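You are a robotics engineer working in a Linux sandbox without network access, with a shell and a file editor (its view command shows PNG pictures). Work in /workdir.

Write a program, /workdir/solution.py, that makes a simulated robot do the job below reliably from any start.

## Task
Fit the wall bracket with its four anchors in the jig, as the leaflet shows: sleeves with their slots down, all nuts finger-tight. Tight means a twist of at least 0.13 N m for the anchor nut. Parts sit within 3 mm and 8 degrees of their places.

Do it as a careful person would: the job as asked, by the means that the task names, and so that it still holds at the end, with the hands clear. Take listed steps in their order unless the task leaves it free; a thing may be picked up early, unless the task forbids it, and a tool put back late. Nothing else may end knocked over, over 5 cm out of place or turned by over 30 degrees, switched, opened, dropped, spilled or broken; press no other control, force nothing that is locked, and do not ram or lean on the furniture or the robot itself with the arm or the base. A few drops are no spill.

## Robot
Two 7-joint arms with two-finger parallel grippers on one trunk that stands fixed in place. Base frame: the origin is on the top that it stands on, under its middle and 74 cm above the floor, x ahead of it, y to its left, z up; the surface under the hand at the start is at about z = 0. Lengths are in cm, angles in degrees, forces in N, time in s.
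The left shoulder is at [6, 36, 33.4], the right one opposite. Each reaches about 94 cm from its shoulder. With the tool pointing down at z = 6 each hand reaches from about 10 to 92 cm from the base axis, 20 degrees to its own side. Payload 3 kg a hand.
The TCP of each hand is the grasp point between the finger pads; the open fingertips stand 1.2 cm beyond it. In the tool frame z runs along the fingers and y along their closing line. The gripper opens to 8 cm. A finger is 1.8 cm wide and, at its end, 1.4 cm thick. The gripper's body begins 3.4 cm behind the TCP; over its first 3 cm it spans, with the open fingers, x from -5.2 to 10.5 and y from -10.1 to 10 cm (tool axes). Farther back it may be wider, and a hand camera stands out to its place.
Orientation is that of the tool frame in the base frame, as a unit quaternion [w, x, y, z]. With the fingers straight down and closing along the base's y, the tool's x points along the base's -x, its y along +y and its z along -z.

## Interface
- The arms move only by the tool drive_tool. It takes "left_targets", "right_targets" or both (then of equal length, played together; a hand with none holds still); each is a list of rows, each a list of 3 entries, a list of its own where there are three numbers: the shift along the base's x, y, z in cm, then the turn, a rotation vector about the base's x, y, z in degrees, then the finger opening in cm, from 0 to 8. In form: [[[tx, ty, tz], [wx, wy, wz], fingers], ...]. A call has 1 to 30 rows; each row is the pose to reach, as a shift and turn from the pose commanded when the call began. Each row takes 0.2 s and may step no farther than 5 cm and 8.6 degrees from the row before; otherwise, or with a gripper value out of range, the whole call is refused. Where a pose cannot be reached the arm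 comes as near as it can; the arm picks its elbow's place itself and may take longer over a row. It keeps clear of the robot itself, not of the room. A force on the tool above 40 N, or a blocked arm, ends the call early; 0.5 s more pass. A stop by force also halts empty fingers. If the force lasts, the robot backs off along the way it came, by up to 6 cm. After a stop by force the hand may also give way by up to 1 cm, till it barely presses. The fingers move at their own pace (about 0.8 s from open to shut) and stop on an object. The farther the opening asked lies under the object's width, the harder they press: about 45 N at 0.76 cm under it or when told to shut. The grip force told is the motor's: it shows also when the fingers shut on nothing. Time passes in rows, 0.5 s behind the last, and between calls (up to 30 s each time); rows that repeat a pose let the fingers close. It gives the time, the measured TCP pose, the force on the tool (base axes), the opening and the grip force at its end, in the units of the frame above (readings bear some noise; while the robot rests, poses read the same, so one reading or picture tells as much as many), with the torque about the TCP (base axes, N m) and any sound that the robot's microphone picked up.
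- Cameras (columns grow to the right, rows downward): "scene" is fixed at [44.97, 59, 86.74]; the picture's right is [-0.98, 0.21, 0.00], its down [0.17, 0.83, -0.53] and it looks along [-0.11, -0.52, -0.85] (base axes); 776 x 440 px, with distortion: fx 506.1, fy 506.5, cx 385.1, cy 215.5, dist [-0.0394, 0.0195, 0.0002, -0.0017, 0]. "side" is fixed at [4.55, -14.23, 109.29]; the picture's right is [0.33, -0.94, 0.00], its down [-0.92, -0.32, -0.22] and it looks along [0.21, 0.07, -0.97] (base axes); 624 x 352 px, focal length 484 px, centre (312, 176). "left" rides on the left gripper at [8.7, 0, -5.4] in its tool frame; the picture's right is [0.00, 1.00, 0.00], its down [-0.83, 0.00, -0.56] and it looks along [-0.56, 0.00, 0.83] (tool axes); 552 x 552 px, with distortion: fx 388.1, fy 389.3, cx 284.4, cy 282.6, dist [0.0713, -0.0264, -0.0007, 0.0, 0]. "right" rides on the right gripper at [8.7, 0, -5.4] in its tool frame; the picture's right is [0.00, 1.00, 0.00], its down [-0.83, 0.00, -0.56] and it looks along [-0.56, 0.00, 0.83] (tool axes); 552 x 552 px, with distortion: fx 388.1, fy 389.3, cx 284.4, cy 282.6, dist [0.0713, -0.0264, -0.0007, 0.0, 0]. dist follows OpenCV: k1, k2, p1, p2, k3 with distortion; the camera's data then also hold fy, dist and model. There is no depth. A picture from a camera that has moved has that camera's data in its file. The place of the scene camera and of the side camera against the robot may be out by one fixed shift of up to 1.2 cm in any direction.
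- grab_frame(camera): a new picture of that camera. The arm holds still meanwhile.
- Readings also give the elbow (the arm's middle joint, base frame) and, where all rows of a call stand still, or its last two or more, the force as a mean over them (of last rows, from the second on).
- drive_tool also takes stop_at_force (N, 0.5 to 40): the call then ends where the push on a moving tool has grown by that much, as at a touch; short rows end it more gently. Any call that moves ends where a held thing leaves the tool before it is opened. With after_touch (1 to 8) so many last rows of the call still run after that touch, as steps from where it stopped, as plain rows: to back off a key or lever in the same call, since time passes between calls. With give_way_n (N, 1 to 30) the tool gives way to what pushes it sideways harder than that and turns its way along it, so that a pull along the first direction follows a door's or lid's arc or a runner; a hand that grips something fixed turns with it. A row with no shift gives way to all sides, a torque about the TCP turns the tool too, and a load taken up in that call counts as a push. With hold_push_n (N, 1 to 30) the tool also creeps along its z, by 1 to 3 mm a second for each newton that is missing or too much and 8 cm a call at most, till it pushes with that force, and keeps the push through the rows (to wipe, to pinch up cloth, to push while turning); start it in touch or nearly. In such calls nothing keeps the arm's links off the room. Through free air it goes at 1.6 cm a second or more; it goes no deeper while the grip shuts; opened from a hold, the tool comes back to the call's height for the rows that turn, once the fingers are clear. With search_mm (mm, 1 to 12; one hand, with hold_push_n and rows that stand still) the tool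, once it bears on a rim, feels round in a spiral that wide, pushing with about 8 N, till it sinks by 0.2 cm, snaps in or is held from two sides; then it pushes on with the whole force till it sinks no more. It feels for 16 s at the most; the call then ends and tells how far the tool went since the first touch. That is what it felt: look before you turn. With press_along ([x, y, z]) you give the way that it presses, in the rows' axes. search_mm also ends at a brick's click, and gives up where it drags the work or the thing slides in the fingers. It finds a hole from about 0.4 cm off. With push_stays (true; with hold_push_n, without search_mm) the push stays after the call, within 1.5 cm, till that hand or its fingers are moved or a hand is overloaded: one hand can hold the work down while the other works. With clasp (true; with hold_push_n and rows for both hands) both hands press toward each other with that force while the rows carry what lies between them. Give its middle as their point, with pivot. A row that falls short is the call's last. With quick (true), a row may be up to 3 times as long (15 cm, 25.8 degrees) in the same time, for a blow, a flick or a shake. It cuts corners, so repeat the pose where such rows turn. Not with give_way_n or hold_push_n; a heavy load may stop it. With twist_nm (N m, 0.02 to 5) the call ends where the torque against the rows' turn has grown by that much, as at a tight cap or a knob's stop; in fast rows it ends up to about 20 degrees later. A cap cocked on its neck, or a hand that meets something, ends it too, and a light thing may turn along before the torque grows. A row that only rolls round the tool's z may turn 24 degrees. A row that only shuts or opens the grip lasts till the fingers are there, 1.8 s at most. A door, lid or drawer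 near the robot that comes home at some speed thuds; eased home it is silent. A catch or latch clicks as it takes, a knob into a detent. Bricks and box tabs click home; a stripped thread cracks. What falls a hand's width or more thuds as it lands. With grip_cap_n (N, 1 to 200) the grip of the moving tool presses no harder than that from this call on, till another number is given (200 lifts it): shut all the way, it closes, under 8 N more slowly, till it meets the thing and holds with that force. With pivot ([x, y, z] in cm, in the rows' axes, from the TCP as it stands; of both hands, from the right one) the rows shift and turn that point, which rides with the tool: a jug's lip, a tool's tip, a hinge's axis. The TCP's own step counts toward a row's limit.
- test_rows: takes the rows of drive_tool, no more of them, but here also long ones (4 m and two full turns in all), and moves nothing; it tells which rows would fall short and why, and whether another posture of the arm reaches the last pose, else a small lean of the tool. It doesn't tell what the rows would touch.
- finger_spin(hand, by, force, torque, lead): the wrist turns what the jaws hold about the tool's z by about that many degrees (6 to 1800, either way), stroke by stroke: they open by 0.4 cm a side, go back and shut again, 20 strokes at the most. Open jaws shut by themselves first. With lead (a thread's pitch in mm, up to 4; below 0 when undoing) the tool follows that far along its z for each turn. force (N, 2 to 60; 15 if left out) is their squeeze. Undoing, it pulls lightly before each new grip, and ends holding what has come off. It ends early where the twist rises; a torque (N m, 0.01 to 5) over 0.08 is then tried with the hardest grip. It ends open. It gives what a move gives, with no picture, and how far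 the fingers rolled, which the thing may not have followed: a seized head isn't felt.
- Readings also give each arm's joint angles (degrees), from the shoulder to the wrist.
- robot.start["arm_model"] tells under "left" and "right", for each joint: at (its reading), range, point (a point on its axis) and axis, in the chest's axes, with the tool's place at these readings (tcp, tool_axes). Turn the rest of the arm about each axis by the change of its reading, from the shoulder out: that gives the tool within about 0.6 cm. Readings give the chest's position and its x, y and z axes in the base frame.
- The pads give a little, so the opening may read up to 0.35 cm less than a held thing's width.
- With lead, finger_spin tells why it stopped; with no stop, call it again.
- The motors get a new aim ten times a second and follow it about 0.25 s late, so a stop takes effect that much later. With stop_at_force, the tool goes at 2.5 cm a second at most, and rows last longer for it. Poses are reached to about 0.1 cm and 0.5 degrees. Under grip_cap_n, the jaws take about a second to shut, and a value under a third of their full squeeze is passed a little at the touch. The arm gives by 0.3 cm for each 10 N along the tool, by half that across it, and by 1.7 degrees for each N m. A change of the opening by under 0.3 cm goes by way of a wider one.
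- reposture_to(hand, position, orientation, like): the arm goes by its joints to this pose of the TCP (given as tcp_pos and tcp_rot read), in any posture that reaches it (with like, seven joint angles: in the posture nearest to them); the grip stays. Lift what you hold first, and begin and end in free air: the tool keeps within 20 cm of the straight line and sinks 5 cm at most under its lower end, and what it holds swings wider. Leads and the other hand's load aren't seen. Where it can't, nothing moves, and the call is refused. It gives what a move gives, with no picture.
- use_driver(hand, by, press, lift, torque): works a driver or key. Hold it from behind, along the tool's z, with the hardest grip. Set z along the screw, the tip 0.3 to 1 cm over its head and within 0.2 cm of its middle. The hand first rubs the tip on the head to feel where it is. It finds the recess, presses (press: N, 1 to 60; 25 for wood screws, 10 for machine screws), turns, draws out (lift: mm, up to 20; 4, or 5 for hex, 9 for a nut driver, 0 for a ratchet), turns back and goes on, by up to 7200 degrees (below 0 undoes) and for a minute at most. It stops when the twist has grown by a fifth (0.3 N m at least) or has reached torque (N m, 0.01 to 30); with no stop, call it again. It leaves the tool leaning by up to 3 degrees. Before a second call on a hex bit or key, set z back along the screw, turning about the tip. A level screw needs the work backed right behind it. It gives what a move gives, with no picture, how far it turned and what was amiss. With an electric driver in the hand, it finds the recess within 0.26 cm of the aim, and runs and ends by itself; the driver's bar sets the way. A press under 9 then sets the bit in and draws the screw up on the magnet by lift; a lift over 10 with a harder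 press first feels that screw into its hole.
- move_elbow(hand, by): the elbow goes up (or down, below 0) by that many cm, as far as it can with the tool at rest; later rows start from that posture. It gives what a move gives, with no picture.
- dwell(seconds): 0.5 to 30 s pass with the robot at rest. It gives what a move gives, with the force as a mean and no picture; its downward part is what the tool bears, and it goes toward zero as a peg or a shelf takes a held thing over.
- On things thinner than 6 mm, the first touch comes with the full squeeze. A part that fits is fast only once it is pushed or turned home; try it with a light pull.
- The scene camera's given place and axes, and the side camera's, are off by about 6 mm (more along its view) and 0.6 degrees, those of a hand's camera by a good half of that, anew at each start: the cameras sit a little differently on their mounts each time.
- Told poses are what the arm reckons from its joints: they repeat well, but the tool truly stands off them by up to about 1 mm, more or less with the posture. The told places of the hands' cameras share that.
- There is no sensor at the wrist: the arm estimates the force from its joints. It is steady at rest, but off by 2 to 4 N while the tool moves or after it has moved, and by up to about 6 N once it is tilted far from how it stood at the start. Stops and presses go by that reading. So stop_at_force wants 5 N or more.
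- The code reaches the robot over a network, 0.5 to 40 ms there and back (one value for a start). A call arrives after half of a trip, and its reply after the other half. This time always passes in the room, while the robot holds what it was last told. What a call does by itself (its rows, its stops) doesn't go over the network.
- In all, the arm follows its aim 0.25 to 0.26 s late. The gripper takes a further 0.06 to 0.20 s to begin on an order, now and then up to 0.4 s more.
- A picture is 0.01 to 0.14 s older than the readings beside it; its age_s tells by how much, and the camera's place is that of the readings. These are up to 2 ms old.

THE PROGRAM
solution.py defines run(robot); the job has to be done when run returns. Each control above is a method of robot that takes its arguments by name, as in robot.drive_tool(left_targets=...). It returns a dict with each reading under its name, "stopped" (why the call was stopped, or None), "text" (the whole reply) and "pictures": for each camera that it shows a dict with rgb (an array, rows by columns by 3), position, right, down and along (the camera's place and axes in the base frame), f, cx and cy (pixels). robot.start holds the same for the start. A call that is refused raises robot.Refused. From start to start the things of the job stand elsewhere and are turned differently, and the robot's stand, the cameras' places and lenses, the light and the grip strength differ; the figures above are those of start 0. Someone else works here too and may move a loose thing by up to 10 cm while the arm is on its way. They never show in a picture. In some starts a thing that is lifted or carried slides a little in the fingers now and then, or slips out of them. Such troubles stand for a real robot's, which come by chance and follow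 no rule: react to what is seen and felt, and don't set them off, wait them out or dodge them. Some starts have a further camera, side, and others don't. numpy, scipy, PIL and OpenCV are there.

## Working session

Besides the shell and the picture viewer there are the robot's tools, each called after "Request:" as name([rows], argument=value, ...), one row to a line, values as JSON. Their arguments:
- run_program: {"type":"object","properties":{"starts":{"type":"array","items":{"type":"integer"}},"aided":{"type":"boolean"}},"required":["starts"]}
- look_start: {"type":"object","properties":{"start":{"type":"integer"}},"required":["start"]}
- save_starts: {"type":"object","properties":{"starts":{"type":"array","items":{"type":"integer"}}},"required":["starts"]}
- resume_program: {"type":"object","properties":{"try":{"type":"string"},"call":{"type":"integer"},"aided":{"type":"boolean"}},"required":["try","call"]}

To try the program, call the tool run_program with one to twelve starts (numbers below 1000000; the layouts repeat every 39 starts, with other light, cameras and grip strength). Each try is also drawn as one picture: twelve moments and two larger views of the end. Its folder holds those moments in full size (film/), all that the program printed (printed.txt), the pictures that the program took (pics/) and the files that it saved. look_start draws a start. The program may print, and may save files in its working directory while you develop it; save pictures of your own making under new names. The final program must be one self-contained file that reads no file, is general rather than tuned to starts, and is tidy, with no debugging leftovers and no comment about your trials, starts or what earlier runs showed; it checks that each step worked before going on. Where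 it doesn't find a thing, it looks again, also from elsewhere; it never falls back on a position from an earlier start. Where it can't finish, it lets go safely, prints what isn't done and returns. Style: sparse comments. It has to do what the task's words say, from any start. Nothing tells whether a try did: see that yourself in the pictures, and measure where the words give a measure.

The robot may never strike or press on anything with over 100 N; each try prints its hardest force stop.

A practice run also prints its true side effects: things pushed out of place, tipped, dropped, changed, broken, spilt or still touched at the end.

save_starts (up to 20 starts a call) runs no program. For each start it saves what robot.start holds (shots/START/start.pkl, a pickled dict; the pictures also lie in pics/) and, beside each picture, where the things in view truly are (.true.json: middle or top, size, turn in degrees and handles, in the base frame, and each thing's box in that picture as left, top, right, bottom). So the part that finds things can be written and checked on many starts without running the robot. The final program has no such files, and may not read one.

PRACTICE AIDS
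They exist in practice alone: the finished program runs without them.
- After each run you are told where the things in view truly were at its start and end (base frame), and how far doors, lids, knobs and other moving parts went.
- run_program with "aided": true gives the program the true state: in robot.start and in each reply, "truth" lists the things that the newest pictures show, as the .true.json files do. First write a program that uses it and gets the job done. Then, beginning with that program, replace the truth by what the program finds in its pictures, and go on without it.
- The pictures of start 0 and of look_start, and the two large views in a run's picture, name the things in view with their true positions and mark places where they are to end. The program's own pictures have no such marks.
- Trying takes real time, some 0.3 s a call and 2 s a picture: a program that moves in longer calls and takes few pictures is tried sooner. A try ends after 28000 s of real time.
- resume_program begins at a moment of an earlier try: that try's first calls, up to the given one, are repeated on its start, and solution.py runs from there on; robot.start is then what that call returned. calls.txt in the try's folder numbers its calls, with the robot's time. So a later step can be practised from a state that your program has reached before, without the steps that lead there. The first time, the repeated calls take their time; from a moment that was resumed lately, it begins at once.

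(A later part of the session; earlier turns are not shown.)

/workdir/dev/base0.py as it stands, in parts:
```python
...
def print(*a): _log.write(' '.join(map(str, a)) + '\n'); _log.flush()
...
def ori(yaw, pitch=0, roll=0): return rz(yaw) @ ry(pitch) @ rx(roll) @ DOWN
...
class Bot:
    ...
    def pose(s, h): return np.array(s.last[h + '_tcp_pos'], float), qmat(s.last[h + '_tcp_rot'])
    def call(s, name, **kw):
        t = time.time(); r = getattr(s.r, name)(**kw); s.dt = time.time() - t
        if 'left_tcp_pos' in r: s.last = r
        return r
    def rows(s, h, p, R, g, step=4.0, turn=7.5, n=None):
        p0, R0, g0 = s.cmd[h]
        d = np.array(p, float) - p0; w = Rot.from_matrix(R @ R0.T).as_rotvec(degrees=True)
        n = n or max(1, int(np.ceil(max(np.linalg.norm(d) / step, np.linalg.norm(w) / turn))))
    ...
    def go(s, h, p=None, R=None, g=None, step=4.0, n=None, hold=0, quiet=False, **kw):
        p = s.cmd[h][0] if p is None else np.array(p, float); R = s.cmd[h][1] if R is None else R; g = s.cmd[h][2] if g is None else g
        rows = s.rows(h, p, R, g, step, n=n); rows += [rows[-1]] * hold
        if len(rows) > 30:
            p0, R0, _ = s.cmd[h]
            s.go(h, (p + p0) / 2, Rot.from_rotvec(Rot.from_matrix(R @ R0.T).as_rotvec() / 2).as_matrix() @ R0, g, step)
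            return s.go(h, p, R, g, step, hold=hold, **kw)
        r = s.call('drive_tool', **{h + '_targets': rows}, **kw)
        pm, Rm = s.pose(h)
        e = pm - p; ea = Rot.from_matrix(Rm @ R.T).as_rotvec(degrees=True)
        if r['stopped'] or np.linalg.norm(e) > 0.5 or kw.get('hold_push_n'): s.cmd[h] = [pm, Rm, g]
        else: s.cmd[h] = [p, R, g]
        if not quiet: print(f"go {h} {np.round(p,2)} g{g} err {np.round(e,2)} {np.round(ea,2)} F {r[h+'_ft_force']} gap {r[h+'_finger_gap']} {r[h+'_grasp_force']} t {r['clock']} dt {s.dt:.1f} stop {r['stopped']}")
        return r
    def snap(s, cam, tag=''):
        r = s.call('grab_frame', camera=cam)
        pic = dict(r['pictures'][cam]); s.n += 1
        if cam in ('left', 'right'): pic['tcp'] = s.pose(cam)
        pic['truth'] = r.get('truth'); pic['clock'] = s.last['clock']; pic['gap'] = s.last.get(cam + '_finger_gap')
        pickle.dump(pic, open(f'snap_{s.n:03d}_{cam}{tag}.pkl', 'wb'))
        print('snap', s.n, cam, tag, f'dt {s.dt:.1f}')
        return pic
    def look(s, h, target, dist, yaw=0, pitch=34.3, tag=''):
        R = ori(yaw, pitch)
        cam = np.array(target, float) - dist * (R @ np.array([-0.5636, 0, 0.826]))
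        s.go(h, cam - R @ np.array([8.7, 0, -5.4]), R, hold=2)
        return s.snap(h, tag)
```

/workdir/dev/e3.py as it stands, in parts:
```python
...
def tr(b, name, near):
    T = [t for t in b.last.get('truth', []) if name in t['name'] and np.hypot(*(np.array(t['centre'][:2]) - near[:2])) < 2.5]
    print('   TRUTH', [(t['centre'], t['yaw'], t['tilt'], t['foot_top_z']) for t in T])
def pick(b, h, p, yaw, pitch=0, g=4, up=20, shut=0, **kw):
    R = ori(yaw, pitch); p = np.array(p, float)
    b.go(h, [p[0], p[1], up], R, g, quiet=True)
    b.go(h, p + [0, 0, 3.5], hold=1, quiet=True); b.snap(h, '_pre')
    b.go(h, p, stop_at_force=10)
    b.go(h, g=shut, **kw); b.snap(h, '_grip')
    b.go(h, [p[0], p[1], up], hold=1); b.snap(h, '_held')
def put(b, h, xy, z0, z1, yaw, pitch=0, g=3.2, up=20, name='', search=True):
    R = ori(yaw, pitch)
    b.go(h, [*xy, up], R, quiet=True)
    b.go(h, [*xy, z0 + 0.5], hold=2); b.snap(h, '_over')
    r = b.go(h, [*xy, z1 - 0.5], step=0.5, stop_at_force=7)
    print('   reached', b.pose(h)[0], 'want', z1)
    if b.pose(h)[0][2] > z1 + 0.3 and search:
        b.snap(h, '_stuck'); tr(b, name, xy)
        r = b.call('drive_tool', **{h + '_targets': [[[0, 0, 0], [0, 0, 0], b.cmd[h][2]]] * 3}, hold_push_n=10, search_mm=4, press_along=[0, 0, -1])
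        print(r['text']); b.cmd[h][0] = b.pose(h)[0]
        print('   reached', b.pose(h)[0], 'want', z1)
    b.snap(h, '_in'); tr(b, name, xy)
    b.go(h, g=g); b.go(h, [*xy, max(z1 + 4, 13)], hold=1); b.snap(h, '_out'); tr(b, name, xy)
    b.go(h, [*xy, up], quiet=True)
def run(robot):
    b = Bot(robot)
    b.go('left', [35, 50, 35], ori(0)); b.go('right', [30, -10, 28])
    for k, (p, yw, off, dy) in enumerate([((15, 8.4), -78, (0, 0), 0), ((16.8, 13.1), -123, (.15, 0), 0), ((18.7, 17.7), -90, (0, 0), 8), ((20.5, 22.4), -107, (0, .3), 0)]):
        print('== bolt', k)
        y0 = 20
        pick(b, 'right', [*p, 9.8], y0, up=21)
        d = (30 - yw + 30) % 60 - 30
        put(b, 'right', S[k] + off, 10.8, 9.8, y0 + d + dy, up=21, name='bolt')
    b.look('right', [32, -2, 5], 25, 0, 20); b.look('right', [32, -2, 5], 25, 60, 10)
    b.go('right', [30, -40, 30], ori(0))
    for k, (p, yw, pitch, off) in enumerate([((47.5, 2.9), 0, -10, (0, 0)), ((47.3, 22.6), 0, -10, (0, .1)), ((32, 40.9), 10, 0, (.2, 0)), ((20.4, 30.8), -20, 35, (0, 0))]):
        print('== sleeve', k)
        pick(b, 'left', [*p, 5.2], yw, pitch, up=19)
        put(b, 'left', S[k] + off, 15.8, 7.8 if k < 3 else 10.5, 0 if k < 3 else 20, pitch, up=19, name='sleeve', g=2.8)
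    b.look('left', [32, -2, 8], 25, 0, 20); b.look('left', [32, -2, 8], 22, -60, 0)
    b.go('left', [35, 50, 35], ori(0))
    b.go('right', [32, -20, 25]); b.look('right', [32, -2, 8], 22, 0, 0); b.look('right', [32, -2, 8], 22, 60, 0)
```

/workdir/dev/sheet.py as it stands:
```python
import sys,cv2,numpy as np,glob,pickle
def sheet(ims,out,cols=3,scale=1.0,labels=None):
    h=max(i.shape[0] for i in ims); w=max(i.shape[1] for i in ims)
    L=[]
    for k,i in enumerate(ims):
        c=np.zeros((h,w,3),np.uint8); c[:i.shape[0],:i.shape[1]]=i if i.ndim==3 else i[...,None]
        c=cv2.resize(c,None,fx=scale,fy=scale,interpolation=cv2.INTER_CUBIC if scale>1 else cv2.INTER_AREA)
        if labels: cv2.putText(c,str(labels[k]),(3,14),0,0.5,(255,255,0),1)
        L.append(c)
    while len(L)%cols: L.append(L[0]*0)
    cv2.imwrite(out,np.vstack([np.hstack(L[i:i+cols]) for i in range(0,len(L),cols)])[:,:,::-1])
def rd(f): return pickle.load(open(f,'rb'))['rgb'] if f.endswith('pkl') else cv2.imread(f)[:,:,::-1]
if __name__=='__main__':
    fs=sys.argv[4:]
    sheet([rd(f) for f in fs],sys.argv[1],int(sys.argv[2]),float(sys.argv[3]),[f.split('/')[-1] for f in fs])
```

Request:
run_program(starts=[0], aided=true)

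```text
start 0: the program ran to its end; ended at 215 s after 161 calls; force stops 0; side effects: none; picture: runs/005_start0/film.png
truly, at the start (base frame, cm): wall bracket middle [43.4, -35.7, 2.3], turned -47.0 degrees; anchor bolt middle [20.5, 22.4, 5.9], turned -107.0 degrees; slotted sleeve middle [47.5, 2.9, 3.0], turned 60.0 degrees; anchor washer middle [28.5, -17.6, 2.1], turned -89.0 degrees; anchor bolt middle [18.7, 17.7, 5.9], turned -90.0 degrees; slotted sleeve middle [32.0, 40.9, 3.0], turned -63.0 degrees; anchor washer middle [28.6, -22.6, 2.1], turned -89.0 degrees; anchor bolt middle [16.8, 13.1, 5.9], turned -123.0 degrees; slotted sleeve middle [20.4, 30.8, 3.0], turned -80.0 degrees; anchor washer middle [28.7, -27.6, 2.1], turned -89.0 degrees; anchor bolt middle [15.0, 8.4, 5.9], turned -78.0 degrees; slotted sleeve middle [47.3, 22.6, 3.0], turned 69.0 degrees; anchor washer middle [28.8, -32.5, 2.1], turned -89.0 degrees; anchor nut middle [21.3, -20.5, 1.7], turned 46.0 degrees; anchor nut middle [19.9, -6.8, 0.5], turned 48.0 degrees; anchor nut middle [36.7, -18.2, 0.5], turned -33.0 degrees
truly, at the end (base frame, cm): wall bracket middle [43.4, -35.7, 2.3], turned -47.0 degrees; anchor bolt middle [35.2, 3.2, 5.9], turned -90.0 degrees; slotted sleeve middle [28.8, -7.2, 4.2], turned 60.0 degrees; anchor washer middle [28.5, -17.6, 2.1], turned -89.0 degrees; anchor bolt middle [28.8, 3.2, 5.9], turned -85.0 degrees; slotted sleeve middle [32.0, 40.9, 3.0], turned -63.0 degrees; anchor washer middle [28.6, -22.6, 2.1], turned -89.0 degrees; anchor bolt middle [35.2, -7.2, 5.9], turned -151.0 degrees; slotted sleeve middle [35.2, 3.2, 5.8], turned -40.0 degrees; anchor washer middle [28.7, -27.6, 2.1], turned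 -89.0 degrees; anchor bolt middle [33.0, -12.6, 1.4], turned -136.0 degrees; slotted sleeve middle [35.2, -7.1, 5.8], turned 69.0 degrees; anchor washer middle [28.8, -32.6, 2.1], turned -89.0 degrees; anchor nut middle [21.3, -20.5, 1.7], turned 46.0 degrees; anchor nut middle [19.9, -6.8, 0.5], turned 48.0 degrees; anchor nut middle [36.7, -18.2, 0.5], turned -33.0 degrees
```

```bash
cd /workdir; grep -v -E "^(snap|right_|left_|chest|clock|left j|right j)" runs/005_start0/log.txt | cut -c1-220; R=runs/005_start0;  python3 dev/sheet.py /tmp/a.png 4 .75 $R/snap_00[1-9]* $R/snap_01[0-6]*
```

```text
go left [35. 50. 35.] g8.0 err [-0.04  0.05 -0.02] [-0.34 -0.11 -0.11] F [0.7, -0.8, -0.2] gap 8.0 0.1 t 3.6 dt 3.3 stop None
go right [ 30. -10.  28.] g8.0 err [-0.04 -0.02 -0.06] [-0.34 -0.11 -0.11] F [0.5, 0.3, 0.5] gap 8.0 0.1 t 6.6 dt 2.8 stop None
== bolt 0
go right [15.   8.4  9.8] g4 err [ 0.06 -0.03  0.01] [ 0.    0.   -0.08] F [-1.2, -0.3, 0.9] gap 4.0 0.0 t 11.8 dt 1.5 stop None
go right [15.   8.4  9.8] g0 err [ 0.05 -0.03  0.01] [ 0.    0.   -0.08] F [-1.1, -0.2, 0.8] gap 1.1 44.9 t 13.0 dt 2.2 stop None
go right [15.   8.4 21. ] g0 err [ 0.03  0.   -0.03] [ 0.    0.   -0.08] F [-0.4, 1.3, -1.6] gap 1.1 44.7 t 14.4 dt 2.4 stop None
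go right [28.82 -7.25 11.3 ] g0 err [ 0.06 -0.07  7.18] [-0.24  0.1   0.02] F [-0.7, -0.2, 0.4] gap 0.0 35.0 t 17.4 dt 0.9 stop stopped in row 3 (right hand): the held thing left the tool; the commanded pose is now the m
go right [28.82 -7.25  9.3 ] g0 err [-0.05  0.03  0.06] [0. 0. 0.] F [-1.0, 0.6, 0.0] gap 0.0 34.6 t 21.8 dt 3.9 stop None
   reached [28.77 -7.22  9.36] want 9.8
   TRUTH []
go right [28.82 -7.25  9.3 ] g3.2 err [-0.05  0.03  0.05] [0. 0. 0.] F [-0.5, 0.3, 0.4] gap 3.2 0.1 t 23.0 dt 0.9 stop None
go right [28.82 -7.25 13.8 ] g3.2 err [-0.    0.06  0.01] [0. 0. 0.] F [-0.2, 1.2, 0.2] gap 3.2 0.0 t 24.3 dt 1.8 stop None
   TRUTH []
== bolt 1
go right [16.8 13.1  9.8] g4 err [-0.03  0.06  0.08] [-0.13  0.09 -0.08] F [0.3, 1.0, 1.6] gap 4.0 0.0 t 30.3 dt 1.6 stop None
go right [16.8 13.1  9.8] g0 err [-0.04  0.07  0.07] [-0.25  0.07 -0.08] F [0.7, 0.6, 1.7] gap 1.1 44.8 t 31.4 dt 1.5 stop None
go right [16.8 13.1 21. ] g0 err [-0.03 -0.04  0.02] [-0.02  0.11 -0.08] F [0.5, 0.7, -0.6] gap 1.1 45.0 t 32.8 dt 2.4 stop None
go right [35.37 -7.25 11.3 ] g0 err [-0.01  0.03  0.  ] [0.01 0.11 0.  ] F [-0.4, 0.5, 0.2] gap 1.1 44.7 t 36.8 dt 3.8 stop None
go right [35.37 -7.25  9.3 ] g0 err [-0.06  0.03  1.52] [ 0.12  0.11 -0.11] F [-0.2, 1.7, -0.1] gap 1.1 44.8 t 38.0 dt 2.0 stop stopped in row 3 (right hand): the force on the tool changed by as much as was asked; the co
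   reached [35.31 -7.22 10.82] want 9.8
   TRUTH [([35.3, -7.2, 6.8], -151.0, 1, [2.1, 11.5])]
the right tool went since the first touch: [-0.11, -0.03, -0.11]
   reached [35.24 -7.2   9.75] want 9.8
   TRUTH [([35.2, -7.2, 5.9], -151.0, 1, [1.2, 10.6])]
go right [35.24 -7.2   9.75] g3.2 err [0.01 0.01 0.  ] [-0.17 -0.91 -0.69] F [0.4, 0.0, 0.5] gap 3.2 0.1 t 57.2 dt 1.4 stop None
go right [35.37 -7.25 13.8 ] g3.2 err [-0.11  0.02 -0.3 ] [ 0.   -0.    0.11] F [0.3, 0.8, -0.4] gap 3.2 0.1 t 58.4 dt 0.9 stop None
   TRUTH [([35.2, -7.2, 5.9], -151.0, 0, [1.2, 10.6])]
== bolt 2
go right [18.7 17.7  9.8] g4 err [-0.14 -0.09 -0.31] [ 0.11  0.02 -0.08] F [0.0, 0.7, 0.3] gap 4.0 0.1 t 64.9 dt 1.6 stop None
go right [18.7 17.7  9.8] g0 err [-0.14 -0.09 -0.31] [ 0.11  0.02 -0.08] F [0.1, 0.6, -0.3] gap 1.1 44.9 t 66.0 dt 1.2 stop None
go right [18.7 17.7 21. ] g0 err [-0.14 -0.09 -0.29] [ 0.11  0.02 -0.08] F [0.0, 0.6, -0.2] gap 1.1 44.8 t 67.5 dt 2.0 stop None
go right [28.82  3.15 11.3 ] g0 err [-0.12 -0.09 -0.25] [ 0.03 -0.11  0.24] F [0.3, 0.5, 0.4] gap 1.1 45.1 t 70.8 dt 2.1 stop None
go right [28.82  3.15  9.3 ] g0 err [-0.06  0.01  0.94] [ 0.17 -0.19  0.02] F [0.3, 1.3, 0.3] gap 1.1 45.0 t 72.0 dt 1.3 stop stopped in row 3 (right hand): the force on the tool changed by as much as was asked; the comm
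   reached [28.76  3.16 10.24] want 9.8
   TRUTH [([28.8, 3.2, 6.7], -82.0, 0, [2.0, 11.4])]
the right tool went since the first touch: [-0.01, -0.05, -0.77]
stopped in row 3 (right hand): it sank and bears again, or is held from two sides; the commanded pose is now the measured one
   reached [28.73  3.12  9.47] want 9.8
   TRUTH [([28.8, 3.2, 5.9], -83.0, 0, [1.2, 10.6])]
go right [28.73  3.12  9.47] g3.2 err [ 0.    0.   -0.01] [-0.58  0.92  0.7 ] F [-0.7, -0.2, 0.3] gap 3.21 0.1 t 80.0 dt 1.0 stop None
go right [28.82  3.15 13.8 ] g3.2 err [-0.   -0.01 -0.06] [-0.58  0.92  0.7 ] F [-0.5, 0.7, 0.2] gap 3.21 0.1 t 81.2 dt 0.8 stop None
   TRUTH [([28.8, 3.2, 5.9], -83.0, 0, [1.2, 10.6])]
== bolt 3
go right [20.5 22.4  9.8] g4 err [ 0.06 -0.01 -0.03] [-0.31  1.11  0.87] F [-0.5, 0.5, 1.2] gap 4.0 0.2 t 88.0 dt 1.3 stop None
go right [20.5 22.4  9.8] g0 err [ 0.05 -0.01 -0.03] [-0.31  1.11  0.87] F [-0.9, -0.3, 1.5] gap 1.1 44.6 t 89.3 dt 1.1 stop None
go right [20.5 22.4 21. ] g0 err [-0.06 -0.07 -0.04] [-0.31  1.11  0.87] F [0.5, 0.7, -0.7] gap 1.1 44.7 t 90.7 dt 1.6 stop None
go right [35.22  3.45 11.3 ] g0 err [ 0.02  0.   -0.05] [-0.62  0.76  0.56] F [-0.2, 1.0, 0.2] gap 1.1 44.9 t 94.1 dt 2.3 stop None
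go right [35.22  3.45  9.3 ] g0 err [-0.04  0.    1.46] [-0.62  0.76  0.56] F [-0.4, 0.4, -0.4] gap 1.1 44.9 t 95.2 dt 1.4 stop stopped in row 3 (right hand): the force on the tool changed by as much as was asked; the co
   reached [35.18  3.45 10.76] want 9.8
   TRUTH [([35.1, 3.4, 6.9], -90.0, 0, [2.2, 11.5])]
the right tool went since the first touch: [0.08, 0.07, -0.81]
stopped in row 3 (right hand): it sank and bears again, or is held from two sides; the commanded pose is now the measured one
   reached [35.31  3.43  9.78] want 9.8
   TRUTH [([35.2, 3.3, 5.9], -90.0, 1, [1.2, 10.6])]
go right [35.31  3.43  9.78] g3.2 err [-0.01  0.   -0.01] [-1.16  0.21  0.01] F [-0.1, 1.5, 0.8] gap 3.2 0.0 t 99.0 dt 1.1 stop None
go right [35.22  3.45 13.8 ] g3.2 err [-0.1  -0.01 -0.07] [-1.16  0.21  0.04] F [-0.7, -0.4, -0.5] gap 3.2 0.0 t 100.2 dt 0.9 stop None
   TRUTH [([35.2, 3.2, 5.9], -90.0, 0, [1.2, 10.6])]
go right [32.15 -2.   21.17] g3.2 err [-0.04 -0.03  0.01] [-0.43  0.98  0.19] F [-0.6, 1.5, 1.1] gap 3.2 0.0 t 103.4 dt 1.1 stop None
go right [30.67 -4.3  20.95] g3.2 err [-0.04  0.01 -0.02] [-1.13 -0.17  0.25] F [-0.1, 1.3, 0.8] gap 3.2 0.0 t 106.2 dt 1.8 stop None
go right [ 30. -40.  30.] g3.2 err [-0.04  0.02 -0.02] [-0.34  0.8   0.23] F [-0.9, 1.5, 0.6] gap 3.2 0.0 t 108.8 dt 1.6 stop None
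== sleeve 0
go left [47.5  2.9  5.2] g4 err [ 0.01 -0.01 -0.01] [-0.23  0.02 -0.02] F [2.3, -0.5, 1.6] gap 4.0 0.1 t 115.3 dt 1.5 stop None
go left [47.5  2.9  5.2] g0 err [ 0.01 -0.02 -0.01] [-0.23 -0.1  -0.02] F [2.3, -0.4, 2.0] gap 1.59 44.8 t 116.4 dt 1.0 stop None
go left [47.5  2.9 19. ] g0 err [-0.07  0.03 -0.03] [-0.22  0.02 -0.13] F [0.7, 0.3, 1.2] gap 1.59 44.7 t 118.0 dt 1.7 stop None
go left [28.82 -7.25 16.3 ] g0 err [-0.02 -0.03 -0.05] [-0.22  0.02 -0.13] F [1.6, 0.7, -0.1] gap 1.59 44.9 t 121.0 dt 1.2 stop None
go left [28.82 -7.25  7.3 ] g0 err [-0.01  0.    0.01] [-0.23  0.02 -0.02] F [1.4, 1.4, 0.6] gap 1.59 45.1 t 125.2 dt 4.2 stop None
   reached [28.81 -7.25  7.31] want 7.8
   TRUTH [([28.8, -7.2, 5.1], 60.0, 0, [2.1, 8.1])]
go left [28.82 -7.25  7.3 ] g2.8 err [-0.02  0.    0.01] [-0.23  0.02 -0.02] F [0.9, 1.5, 0.8] gap 2.78 0.0 t 126.3 dt 1.0 stop None
go left [28.82 -7.25 13.  ] g2.8 err [-0.05  0.05 -0.02] [-0.22  0.02 -0.13] F [0.6, 0.0, 0.7] gap 2.78 0.0 t 127.5 dt 0.9 stop None
   TRUTH [([28.8, -7.2, 4.2], 60.0, 0, [1.2, 7.2])]
== sleeve 1
go left [47.3 22.6  5.2] g4 err [0.01 0.06 0.  ] [-0.22  0.02 -0.13] F [0.4, 1.2, 1.8] gap 3.98 0.0 t 134.3 dt 1.4 stop None
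go left [47.3 22.6  5.2] g0 err [0.01 0.06 0.  ] [-0.22  0.02 -0.13] F [0.0, 0.9, 1.7] gap 1.57 44.9 t 135.5 dt 1.3 stop None
go left [47.3 22.6 19. ] g0 err [-0.04  0.06  0.01] [-0.23  0.02 -0.02] F [2.2, -0.2, -1.9] gap 1.56 45.0 t 137.1 dt 2.2 stop None
go left [35.22 -7.15 16.3 ] g0 err [-0.02 -0.03 -0.01] [0.11 0.02 0.01] F [2.1, 0.9, 1.7] gap 1.56 44.7 t 140.8 dt 2.6 stop None
go left [35.22 -7.15  7.3 ] g0 err [-0.01 -0.01  0.71] [0.11 0.02 0.01] F [1.2, -0.7, 1.1] gap 1.56 44.8 t 145.1 dt 6.6 stop stopped in row 18 (left hand): the force on the tool changed by as much as was asked; the comma
   reached [35.21 -7.16  8.01] want 7.8
   TRUTH [([35.3, -7.1, 5.8], 69.0, 0, [2.8, 8.8])]
go left [35.21 -7.16  8.01] g2.8 err [ 0.    0.   -0.01] [0. 0. 0.] F [1.1, -1.5, 0.0] gap 2.76 0.1 t 146.6 dt 1.4 stop None
go left [35.22 -7.15 13.  ] g2.8 err [-0.02  0.04 -0.07] [0. 0. 0.] F [0.2, -0.3, 0.5] gap 2.76 0.1 t 147.7 dt 0.9 stop None
   TRUTH [([35.2, -7.1, 5.8], 69.0, 0, [2.8, 8.8])]
== sleeve 2
go left [32.  40.9  5.2] g4 err [ 0.46 -7.07 13.76] [0. 0. 0.] F [1.8, -0.4, 1.0] gap 3.96 0.1 t 153.9 dt 0.5 stop None
go left [32.46 33.83 18.96] g0 err [-0.01  0.   -0.01] [0. 0. 0.] F [2.2, 0.0, 1.0] gap 0.0 34.6 t 155.1 dt 0.8 stop None
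go left [32.  40.9 19. ] g0 err [ 0.46 -7.07 -0.05] [0. 0. 0.] F [2.4, -0.4, 0.9] gap 0.0 34.6 t 155.9 dt 0.5 stop None
go left [29.02  3.15 16.3 ] g0 err [0.01 0.02 0.  ] [ 0.   -0.23 -0.11] F [0.1, 0.4, 0.5] gap 0.0 35.2 t 159.2 dt 0.8 stop None
go left [29.02  3.15  7.3 ] g0 err [ 0.08 -0.04  4.46] [ 0.   -0.23 -0.11] F [0.1, 1.7, 0.2] gap 0.0 34.9 t 162.0 dt 1.9 stop stopped in row 11 (left hand): the force on the tool changed by as much as was asked; the comm
   reached [29.1   3.11 11.76] want 7.8
   TRUTH []
the left tool went since the first touch: [-0.08, 0.05, 0.01]
   reached [29.    3.14 11.78] want 7.8
   TRUTH []
go left [29.    3.14 11.78] g2.8 err [ 0.    0.   -0.01] [-0.   -0.23  0.69] F [1.7, 0.6, -1.2] gap 2.79 0.2 t 180.9 dt 1.2 stop None
go left [29.02  3.15 13.  ] g2.8 err [-0.09  0.04 -0.27] [-0.   -0.23  0.23] F [0.7, -0.8, -1.3] gap 2.79 0.0 t 181.8 dt 0.5 stop None
   TRUTH []
== sleeve 3
go left [20.4 30.8  5.2] g4 err [-0.05 -0.02  0.47] [0.18 0.18 0.15] F [0.9, 1.8, -2.0] gap 4.0 0.0 t 188.1 dt 1.1 stop None
go left [20.4 30.8  5.2] g0 err [-0.05 -0.01  0.47] [0.18 0.18 0.15] F [0.9, 2.0, -1.9] gap 1.56 44.3 t 189.3 dt 0.8 stop None
go left [20.4 30.8 19. ] g0 err [-0.12 -0.05  0.45] [0.14 0.19 0.05] F [1.6, 1.1, -1.3] gap 1.56 45.0 t 190.9 dt 1.5 stop None
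go left [35.22  3.15 16.3 ] g0 err [-0.07 -0.    0.45] [-0.23  0.06 -0.01] F [1.0, 0.8, -0.7] gap 1.56 45.2 t 194.2 dt 1.3 stop None
go left [35.22  3.15 10.  ] g0 err [-0.   -0.    0.41] [-0.23  0.06 -0.01] F [-1.1, 1.0, 0.6] gap 1.56 44.9 t 197.4 dt 2.8 stop None
   reached [35.22  3.15 10.41] want 10.5
   TRUTH [([35.3, 3.2, 7.7], -40.0, 0, [4.7, 10.7])]
go left [35.22  3.15 10.  ] g2.8 err [-0.02 -0.01  0.42] [ 0.03 -0.15 -0.08] F [0.3, 0.3, -0.1] gap 2.76 0.0 t 198.9 dt 0.8 stop None
go left [35.22  3.15 14.5 ] g2.8 err [-0.01  0.04  0.47] [ 0.06 -0.11  0.05] F [0.9, 0.3, 1.7] gap 2.76 0.1 t 200.1 dt 0.7 stop None
   TRUTH [([35.2, 3.2, 5.8], -40.0, 0, [2.8, 8.8])]
go left [32.15 -2.   24.17] g2.8 err [-0.08 -0.03  0.42] [-0.09  0.04  0.13] F [-0.7, 1.1, -1.6] gap 2.76 0.1 t 202.8 dt 0.9 stop None
go left [30.15  1.2  20.77] g2.8 err [-0.05  0.01  0.47] [0.27 0.24 0.1 ] F [1.7, -0.1, 0.6] gap 2.76 0.1 t 205.6 dt 1.3 stop None
go left [35. 50. 35.] g2.8 err [-0.04  0.02  0.46] [-0.23 -0.11  0.23] F [0.2, 1.0, -0.3] gap 2.76 0.1 t 208.8 dt 1.7 stop None
go right [ 32. -20.  25.] g3.2 err [-0.05  0.02 -0.03] [-0.92  1.03  0.11] F [0.0, 0.5, 1.1] gap 3.2 0.0 t 210.6 dt 0.9 stop None
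go right [28.3  -2.   20.77] g3.2 err [-0.09  0.04 -0.03] [-0.57  0.92  0.23] F [-0.3, 0.5, 0.8] gap 3.2 0.1 t 212.5 dt 1.0 stop None
go right [30.15 -5.2  20.77] g3.2 err [-0.07  0.01 -0.07] [-0.82  0.05  0.16] F [-0.9, 0.4, 0.4] gap 3.2 0.1 t 215.1 dt 1.3 stop None
```

View /tmp/a.png

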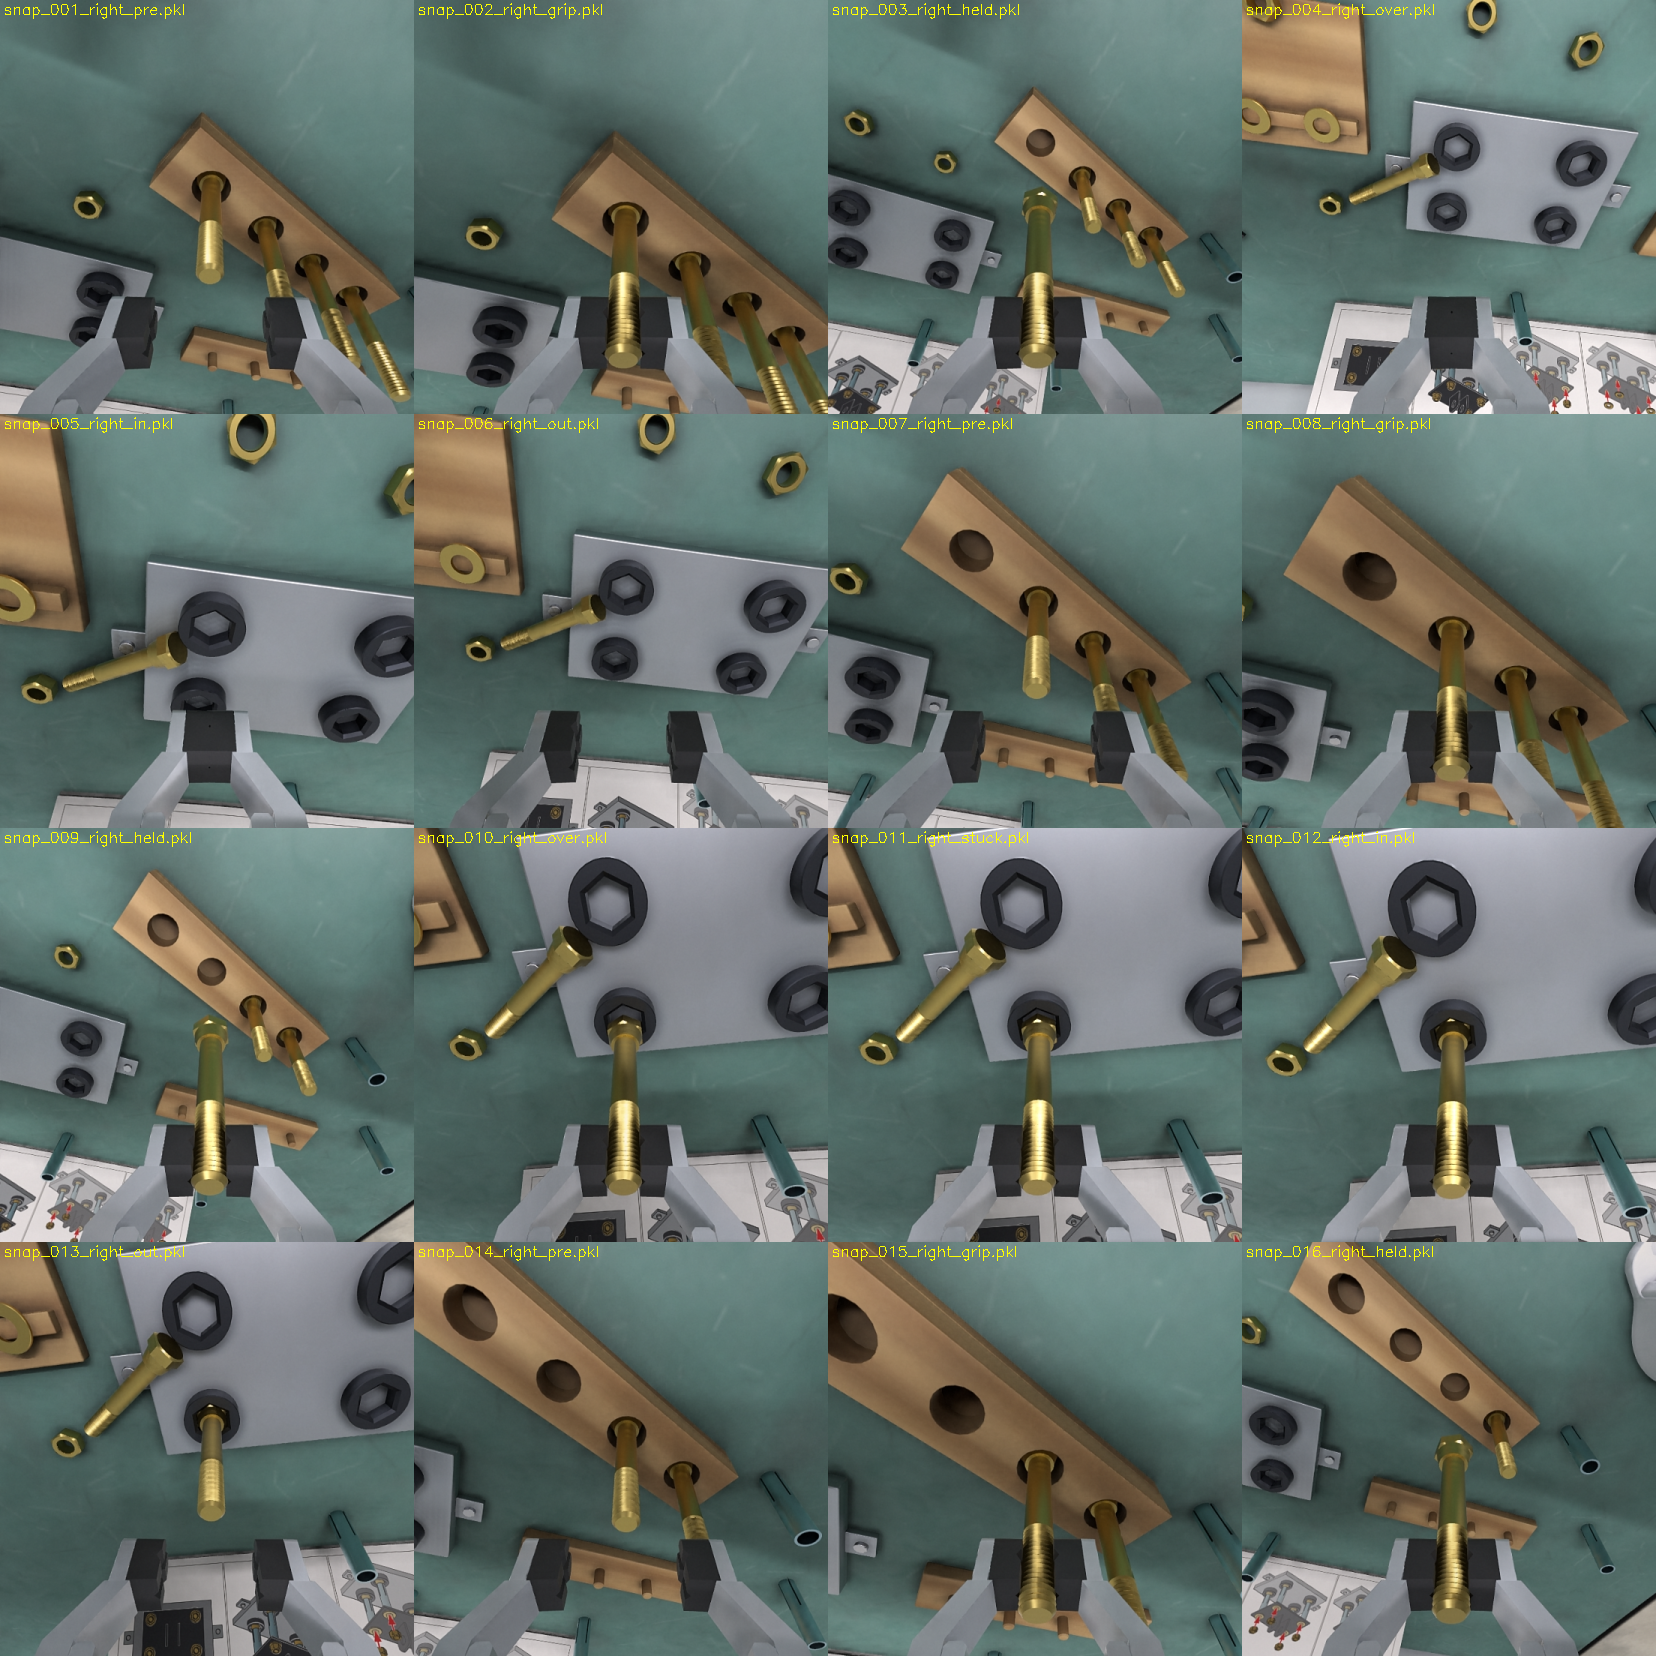

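```bash
cd /workdir; R=runs/005_start0; ls $R | grep snap | tail -32 | tr '\n' ' '; python3 dev/sheet.py /tmp/a.png 4 .75 $R/snap_03[6-9]* $R/snap_04[01]* $R/snap_049* $R/snap_05[0-8]*
```

```text
snap_027_right_out.pkl snap_028_right.pkl snap_029_right.pkl snap_030_left_pre.pkl snap_031_left_grip.pkl snap_032_left_held.pkl snap_033_left_over.pkl snap_034_left_in.pkl snap_035_left_out.pkl snap_036_left_pre.pkl snap_037_left_grip.pkl snap_038_left_held.pkl snap_039_left_over.pkl snap_040_left_in.pkl snap_041_left_out.pkl snap_042_left_pre.pkl snap_043_left_grip.pkl snap_044_left_held.pkl snap_045_left_over.pkl snap_046_left_stuck.pkl snap_047_left_in.pkl snap_048_left_out.pkl snap_049_left_pre.pkl snap_050_left_grip.pkl snap_051_left_held.pkl snap_052_left_over.pkl snap_053_left_in.pkl snap_054_left_out.pkl snap_055_left.pkl snap_056_left.pkl snap_057_right.pkl snap_058_right.pkl 
```

View /tmp/a.png

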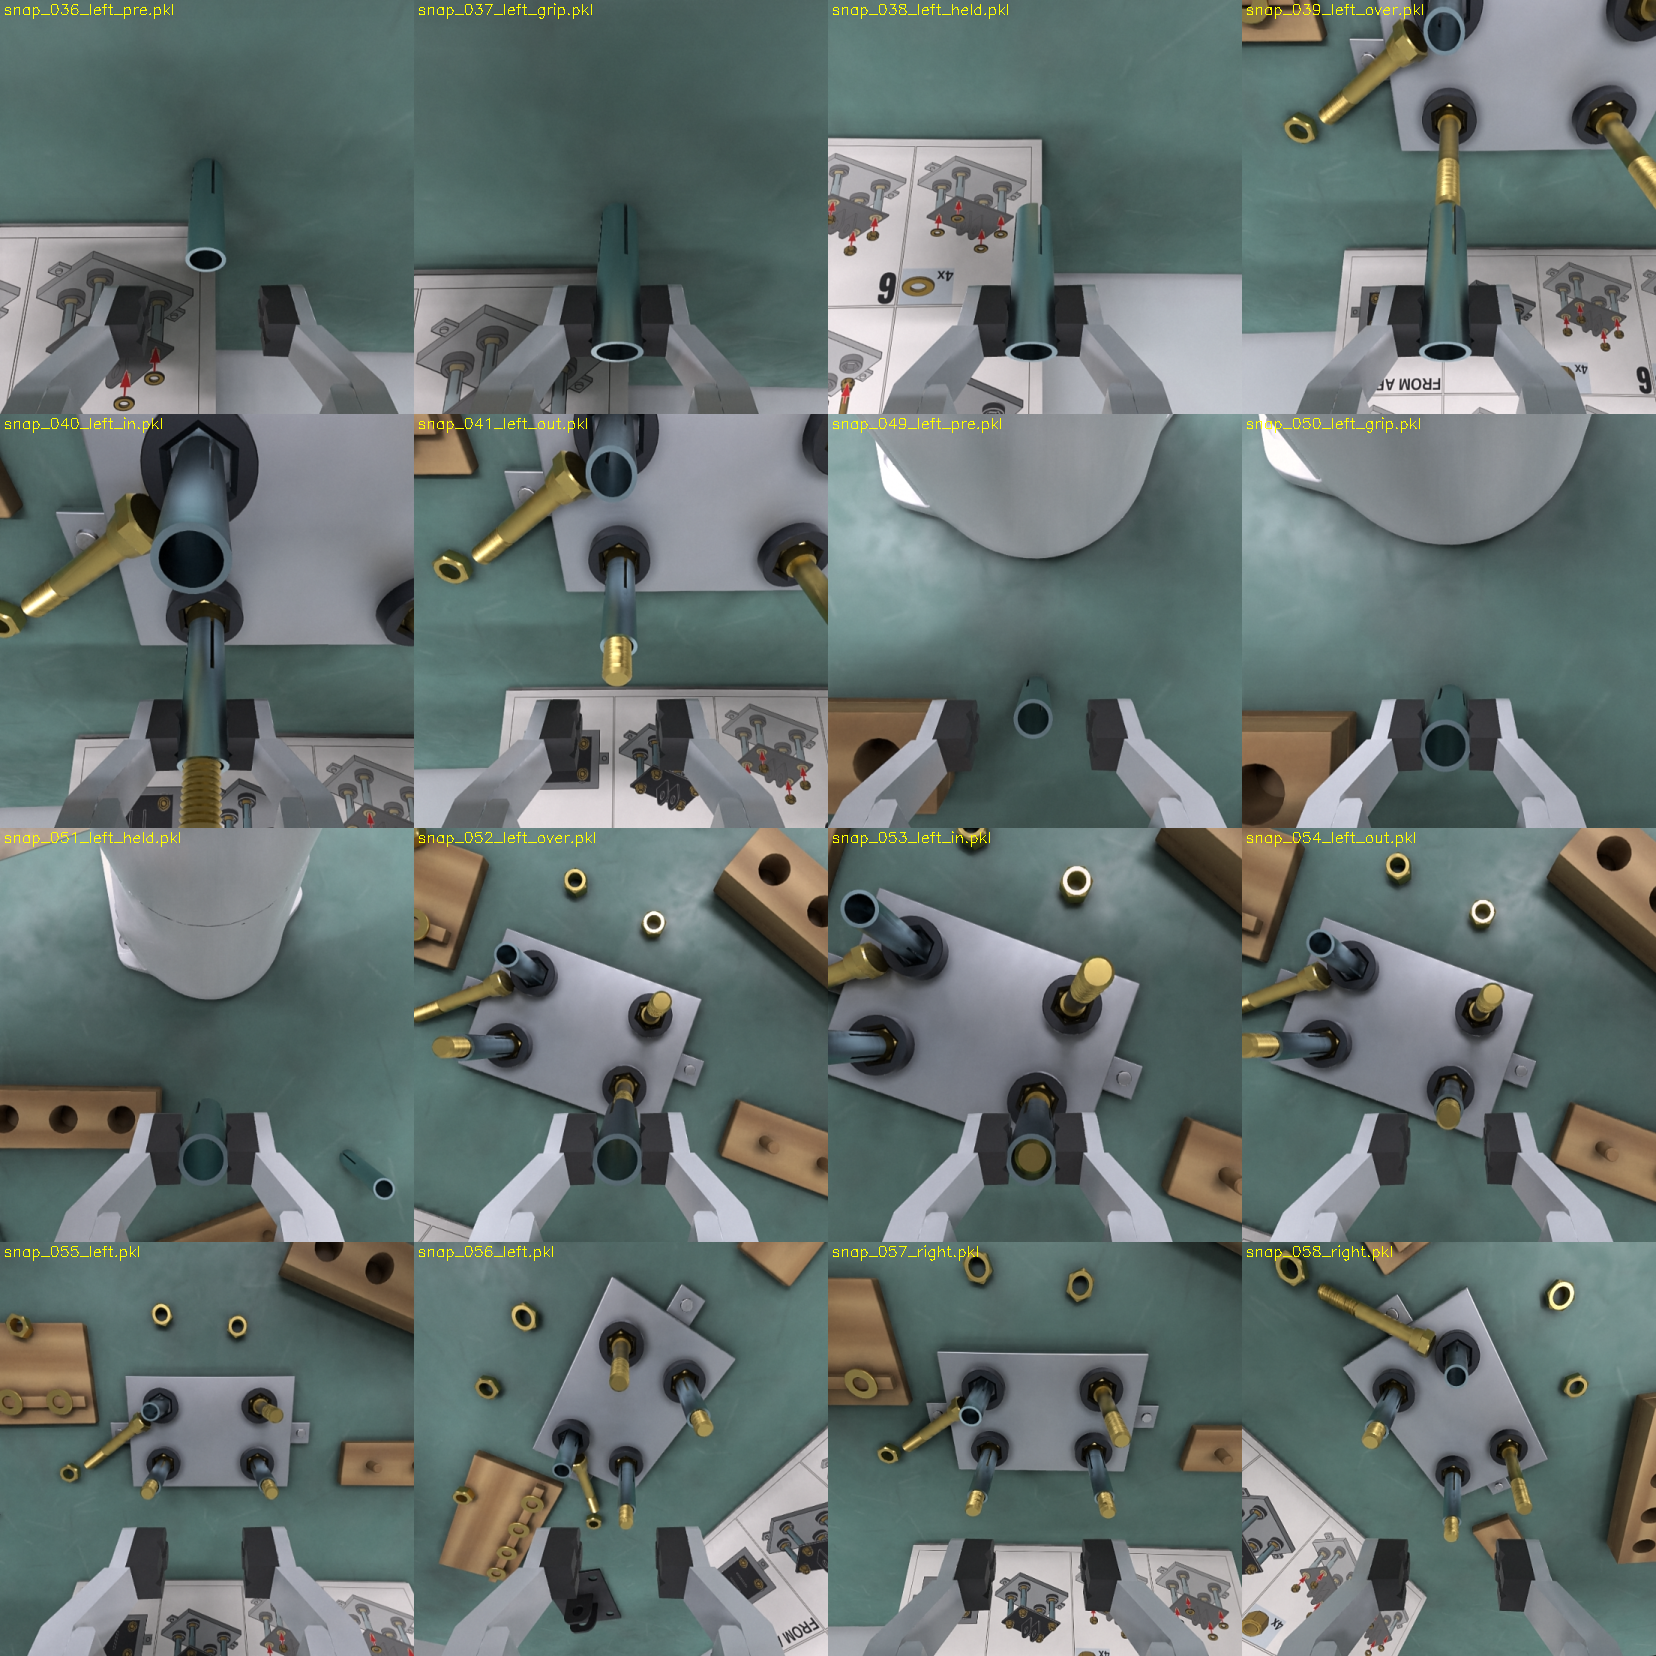

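```bash
cd /workdir; python3 - <<'EOF'
s=open('dev/base0.py').read()
s=s.replace("np.linalg.norm(e) > 0.5 or","np.linalg.norm(e) > 0.2 or")
s=s.replace("        if 'left_tcp_pos' in r: s.last = r\n","        if 'left_tcp_pos' in r: s.last = r\n        x = [l for l in r['text'].split('\\n') if not l.startswith(('left_', 'right_', 'chest', 'clock', 'left joints', 'right joints'))]\n        if x: print('   >>', name, x)\n")
s=s.replace(" stop {r['stopped']}","")
open('dev/base0.py','w').write(s)
s=open('dev/e3.py').read()
s=s[:s.index('def run')]
s=s.replace("print(r['text']); b.cmd[h][0] = b.pose(h)[0]","b.cmd[h][:2] = b.pose(h)")
s=s.replace("def pick(b, h, p, yaw, pitch=0, g=4, up=20, shut=0, **kw):","def pick(b, h, p, yaw, pitch=0, g=4, up=20, shut=0, pics=True, **kw):").replace("b.snap(h, '_pre')","pics and b.snap(h, '_pre')").replace("b.snap(h, '_grip')","pics and b.snap(h, '_grip')")
s+='''
def run(robot):
    b = Bot(robot)
    b.go('left', [35, 50, 35], ori(0)); b.go('right', [30, -10, 28])
    for k, (p, yw) in enumerate([((15, 8.4), -78), ((16.8, 13.1), -123), ((18.7, 17.7), -90), ((20.5, 22.4), -107)]):
        print('== bolt', k)
        pick(b, 'right', [*p, 9.8], 20, up=21, pics=False)
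        put(b, 'right', S[k], 10.8, 9.8, 20 + (30 - yw + 30) % 60 - 30, up=21, name='bolt')
    b.go('right', [30, -40, 30], ori(0))
    for k, (p, yw, pitch) in enumerate([((47.5, 2.9), 0, -10), ((47.3, 22.6), 0, 0), ((32, 40.9), 10, 20), ((20.4, 30.8), -20, 35)]):
        print('== sleeve', k)
        pick(b, 'left', [*p, 5.2], yw, pitch, up=19, pics=False)
        put(b, 'left', S[k], 15.8, 8.1 if k < 2 else 10.5, 0 if k < 2 else 20, pitch, up=19, name='sleeve', g=2.8)
    b.go('left', [35, 50, 35], ori(0))
    h = 'right'
    print('== bracket')
    pick(b, h, [43.4, -35.7, 3.4], 43, g=6.5, up=17)
    put(b, h, J, 14, 12.2, -0.15, up=17, name='bracket', g=6.5)
    b.look(h, [32, -2, 9], 20, 0, 20)
    for k, p in enumerate([(28.5, -17.6), (28.6, -22.6), (28.7, -27.6), (28.8, -32.5)]):
        print('== washer', k)
        pick(b, h, [*p, 2.55 if k < 2 else 2.75], 90, g=4, up=16, grip_cap_n=[200, 15, 200, 15][k])
        put(b, h, S[k] + [[0, 0], [.1, 0], [0, .15], [0, 0]][k], 11.2, 10.35, 90, up=16, name='washer', g=3.4)
    b.look(h, [32, -2, 9], 20, 0, 20)
    for k, (p, yw) in enumerate([((21.3, -20.5, 1.7), 46), ((19.9, -6.8, .5), 48), ((36.7, -18.2, .5), -33)]):
        print('== nut', k)
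        pick(b, h, [p[0], p[1], p[2] + .75], (yw + 90 + 30) % 60 - 30, g=4, up=17, grip_cap_n=200)
        xy = S[k] + [[0, 0], [.12, 0], [0, 0]][k]
        b.go(h, [*xy, 17], ori(0)); b.go(h, [*xy, 12.4], hold=2); b.snap(h, '_over')
        b.go(h, [*xy, 11], step=.3, stop_at_force=6); b.snap(h, '_touch'); tr(b, 'nut', xy)
        for i in range(4):
            r = b.call('finger_spin', hand=h, by=[720, 1800, 1800, 1800][i] if k != 1 else 1800, lead=1.75, **({'torque': .2} if k else {}))
            print('spin', r['clock'], b.pose(h)[0], r[h + '_finger_gap'], r[h + '_ft_force'], r[h + '_wrist_torque'], r[h + '_joint angles'], b.dt)
            b.snap(h, '_spun'); tr(b, 'nut', xy)
            if i and 'twist' in r['text']: break
        b.cmd[h] = list(b.pose(h)) + [r[h + '_finger_gap']]
        b.go(h, g=3.4); b.go(h, [*xy, 17])
    b.look(h, [32, -2, 9], 20, 0, 20)
'''
open('dev/e4.py','w').write(s)
EOF
cat dev/base0.py dev/e4.py > solution.py
```

```text
(no output)
```

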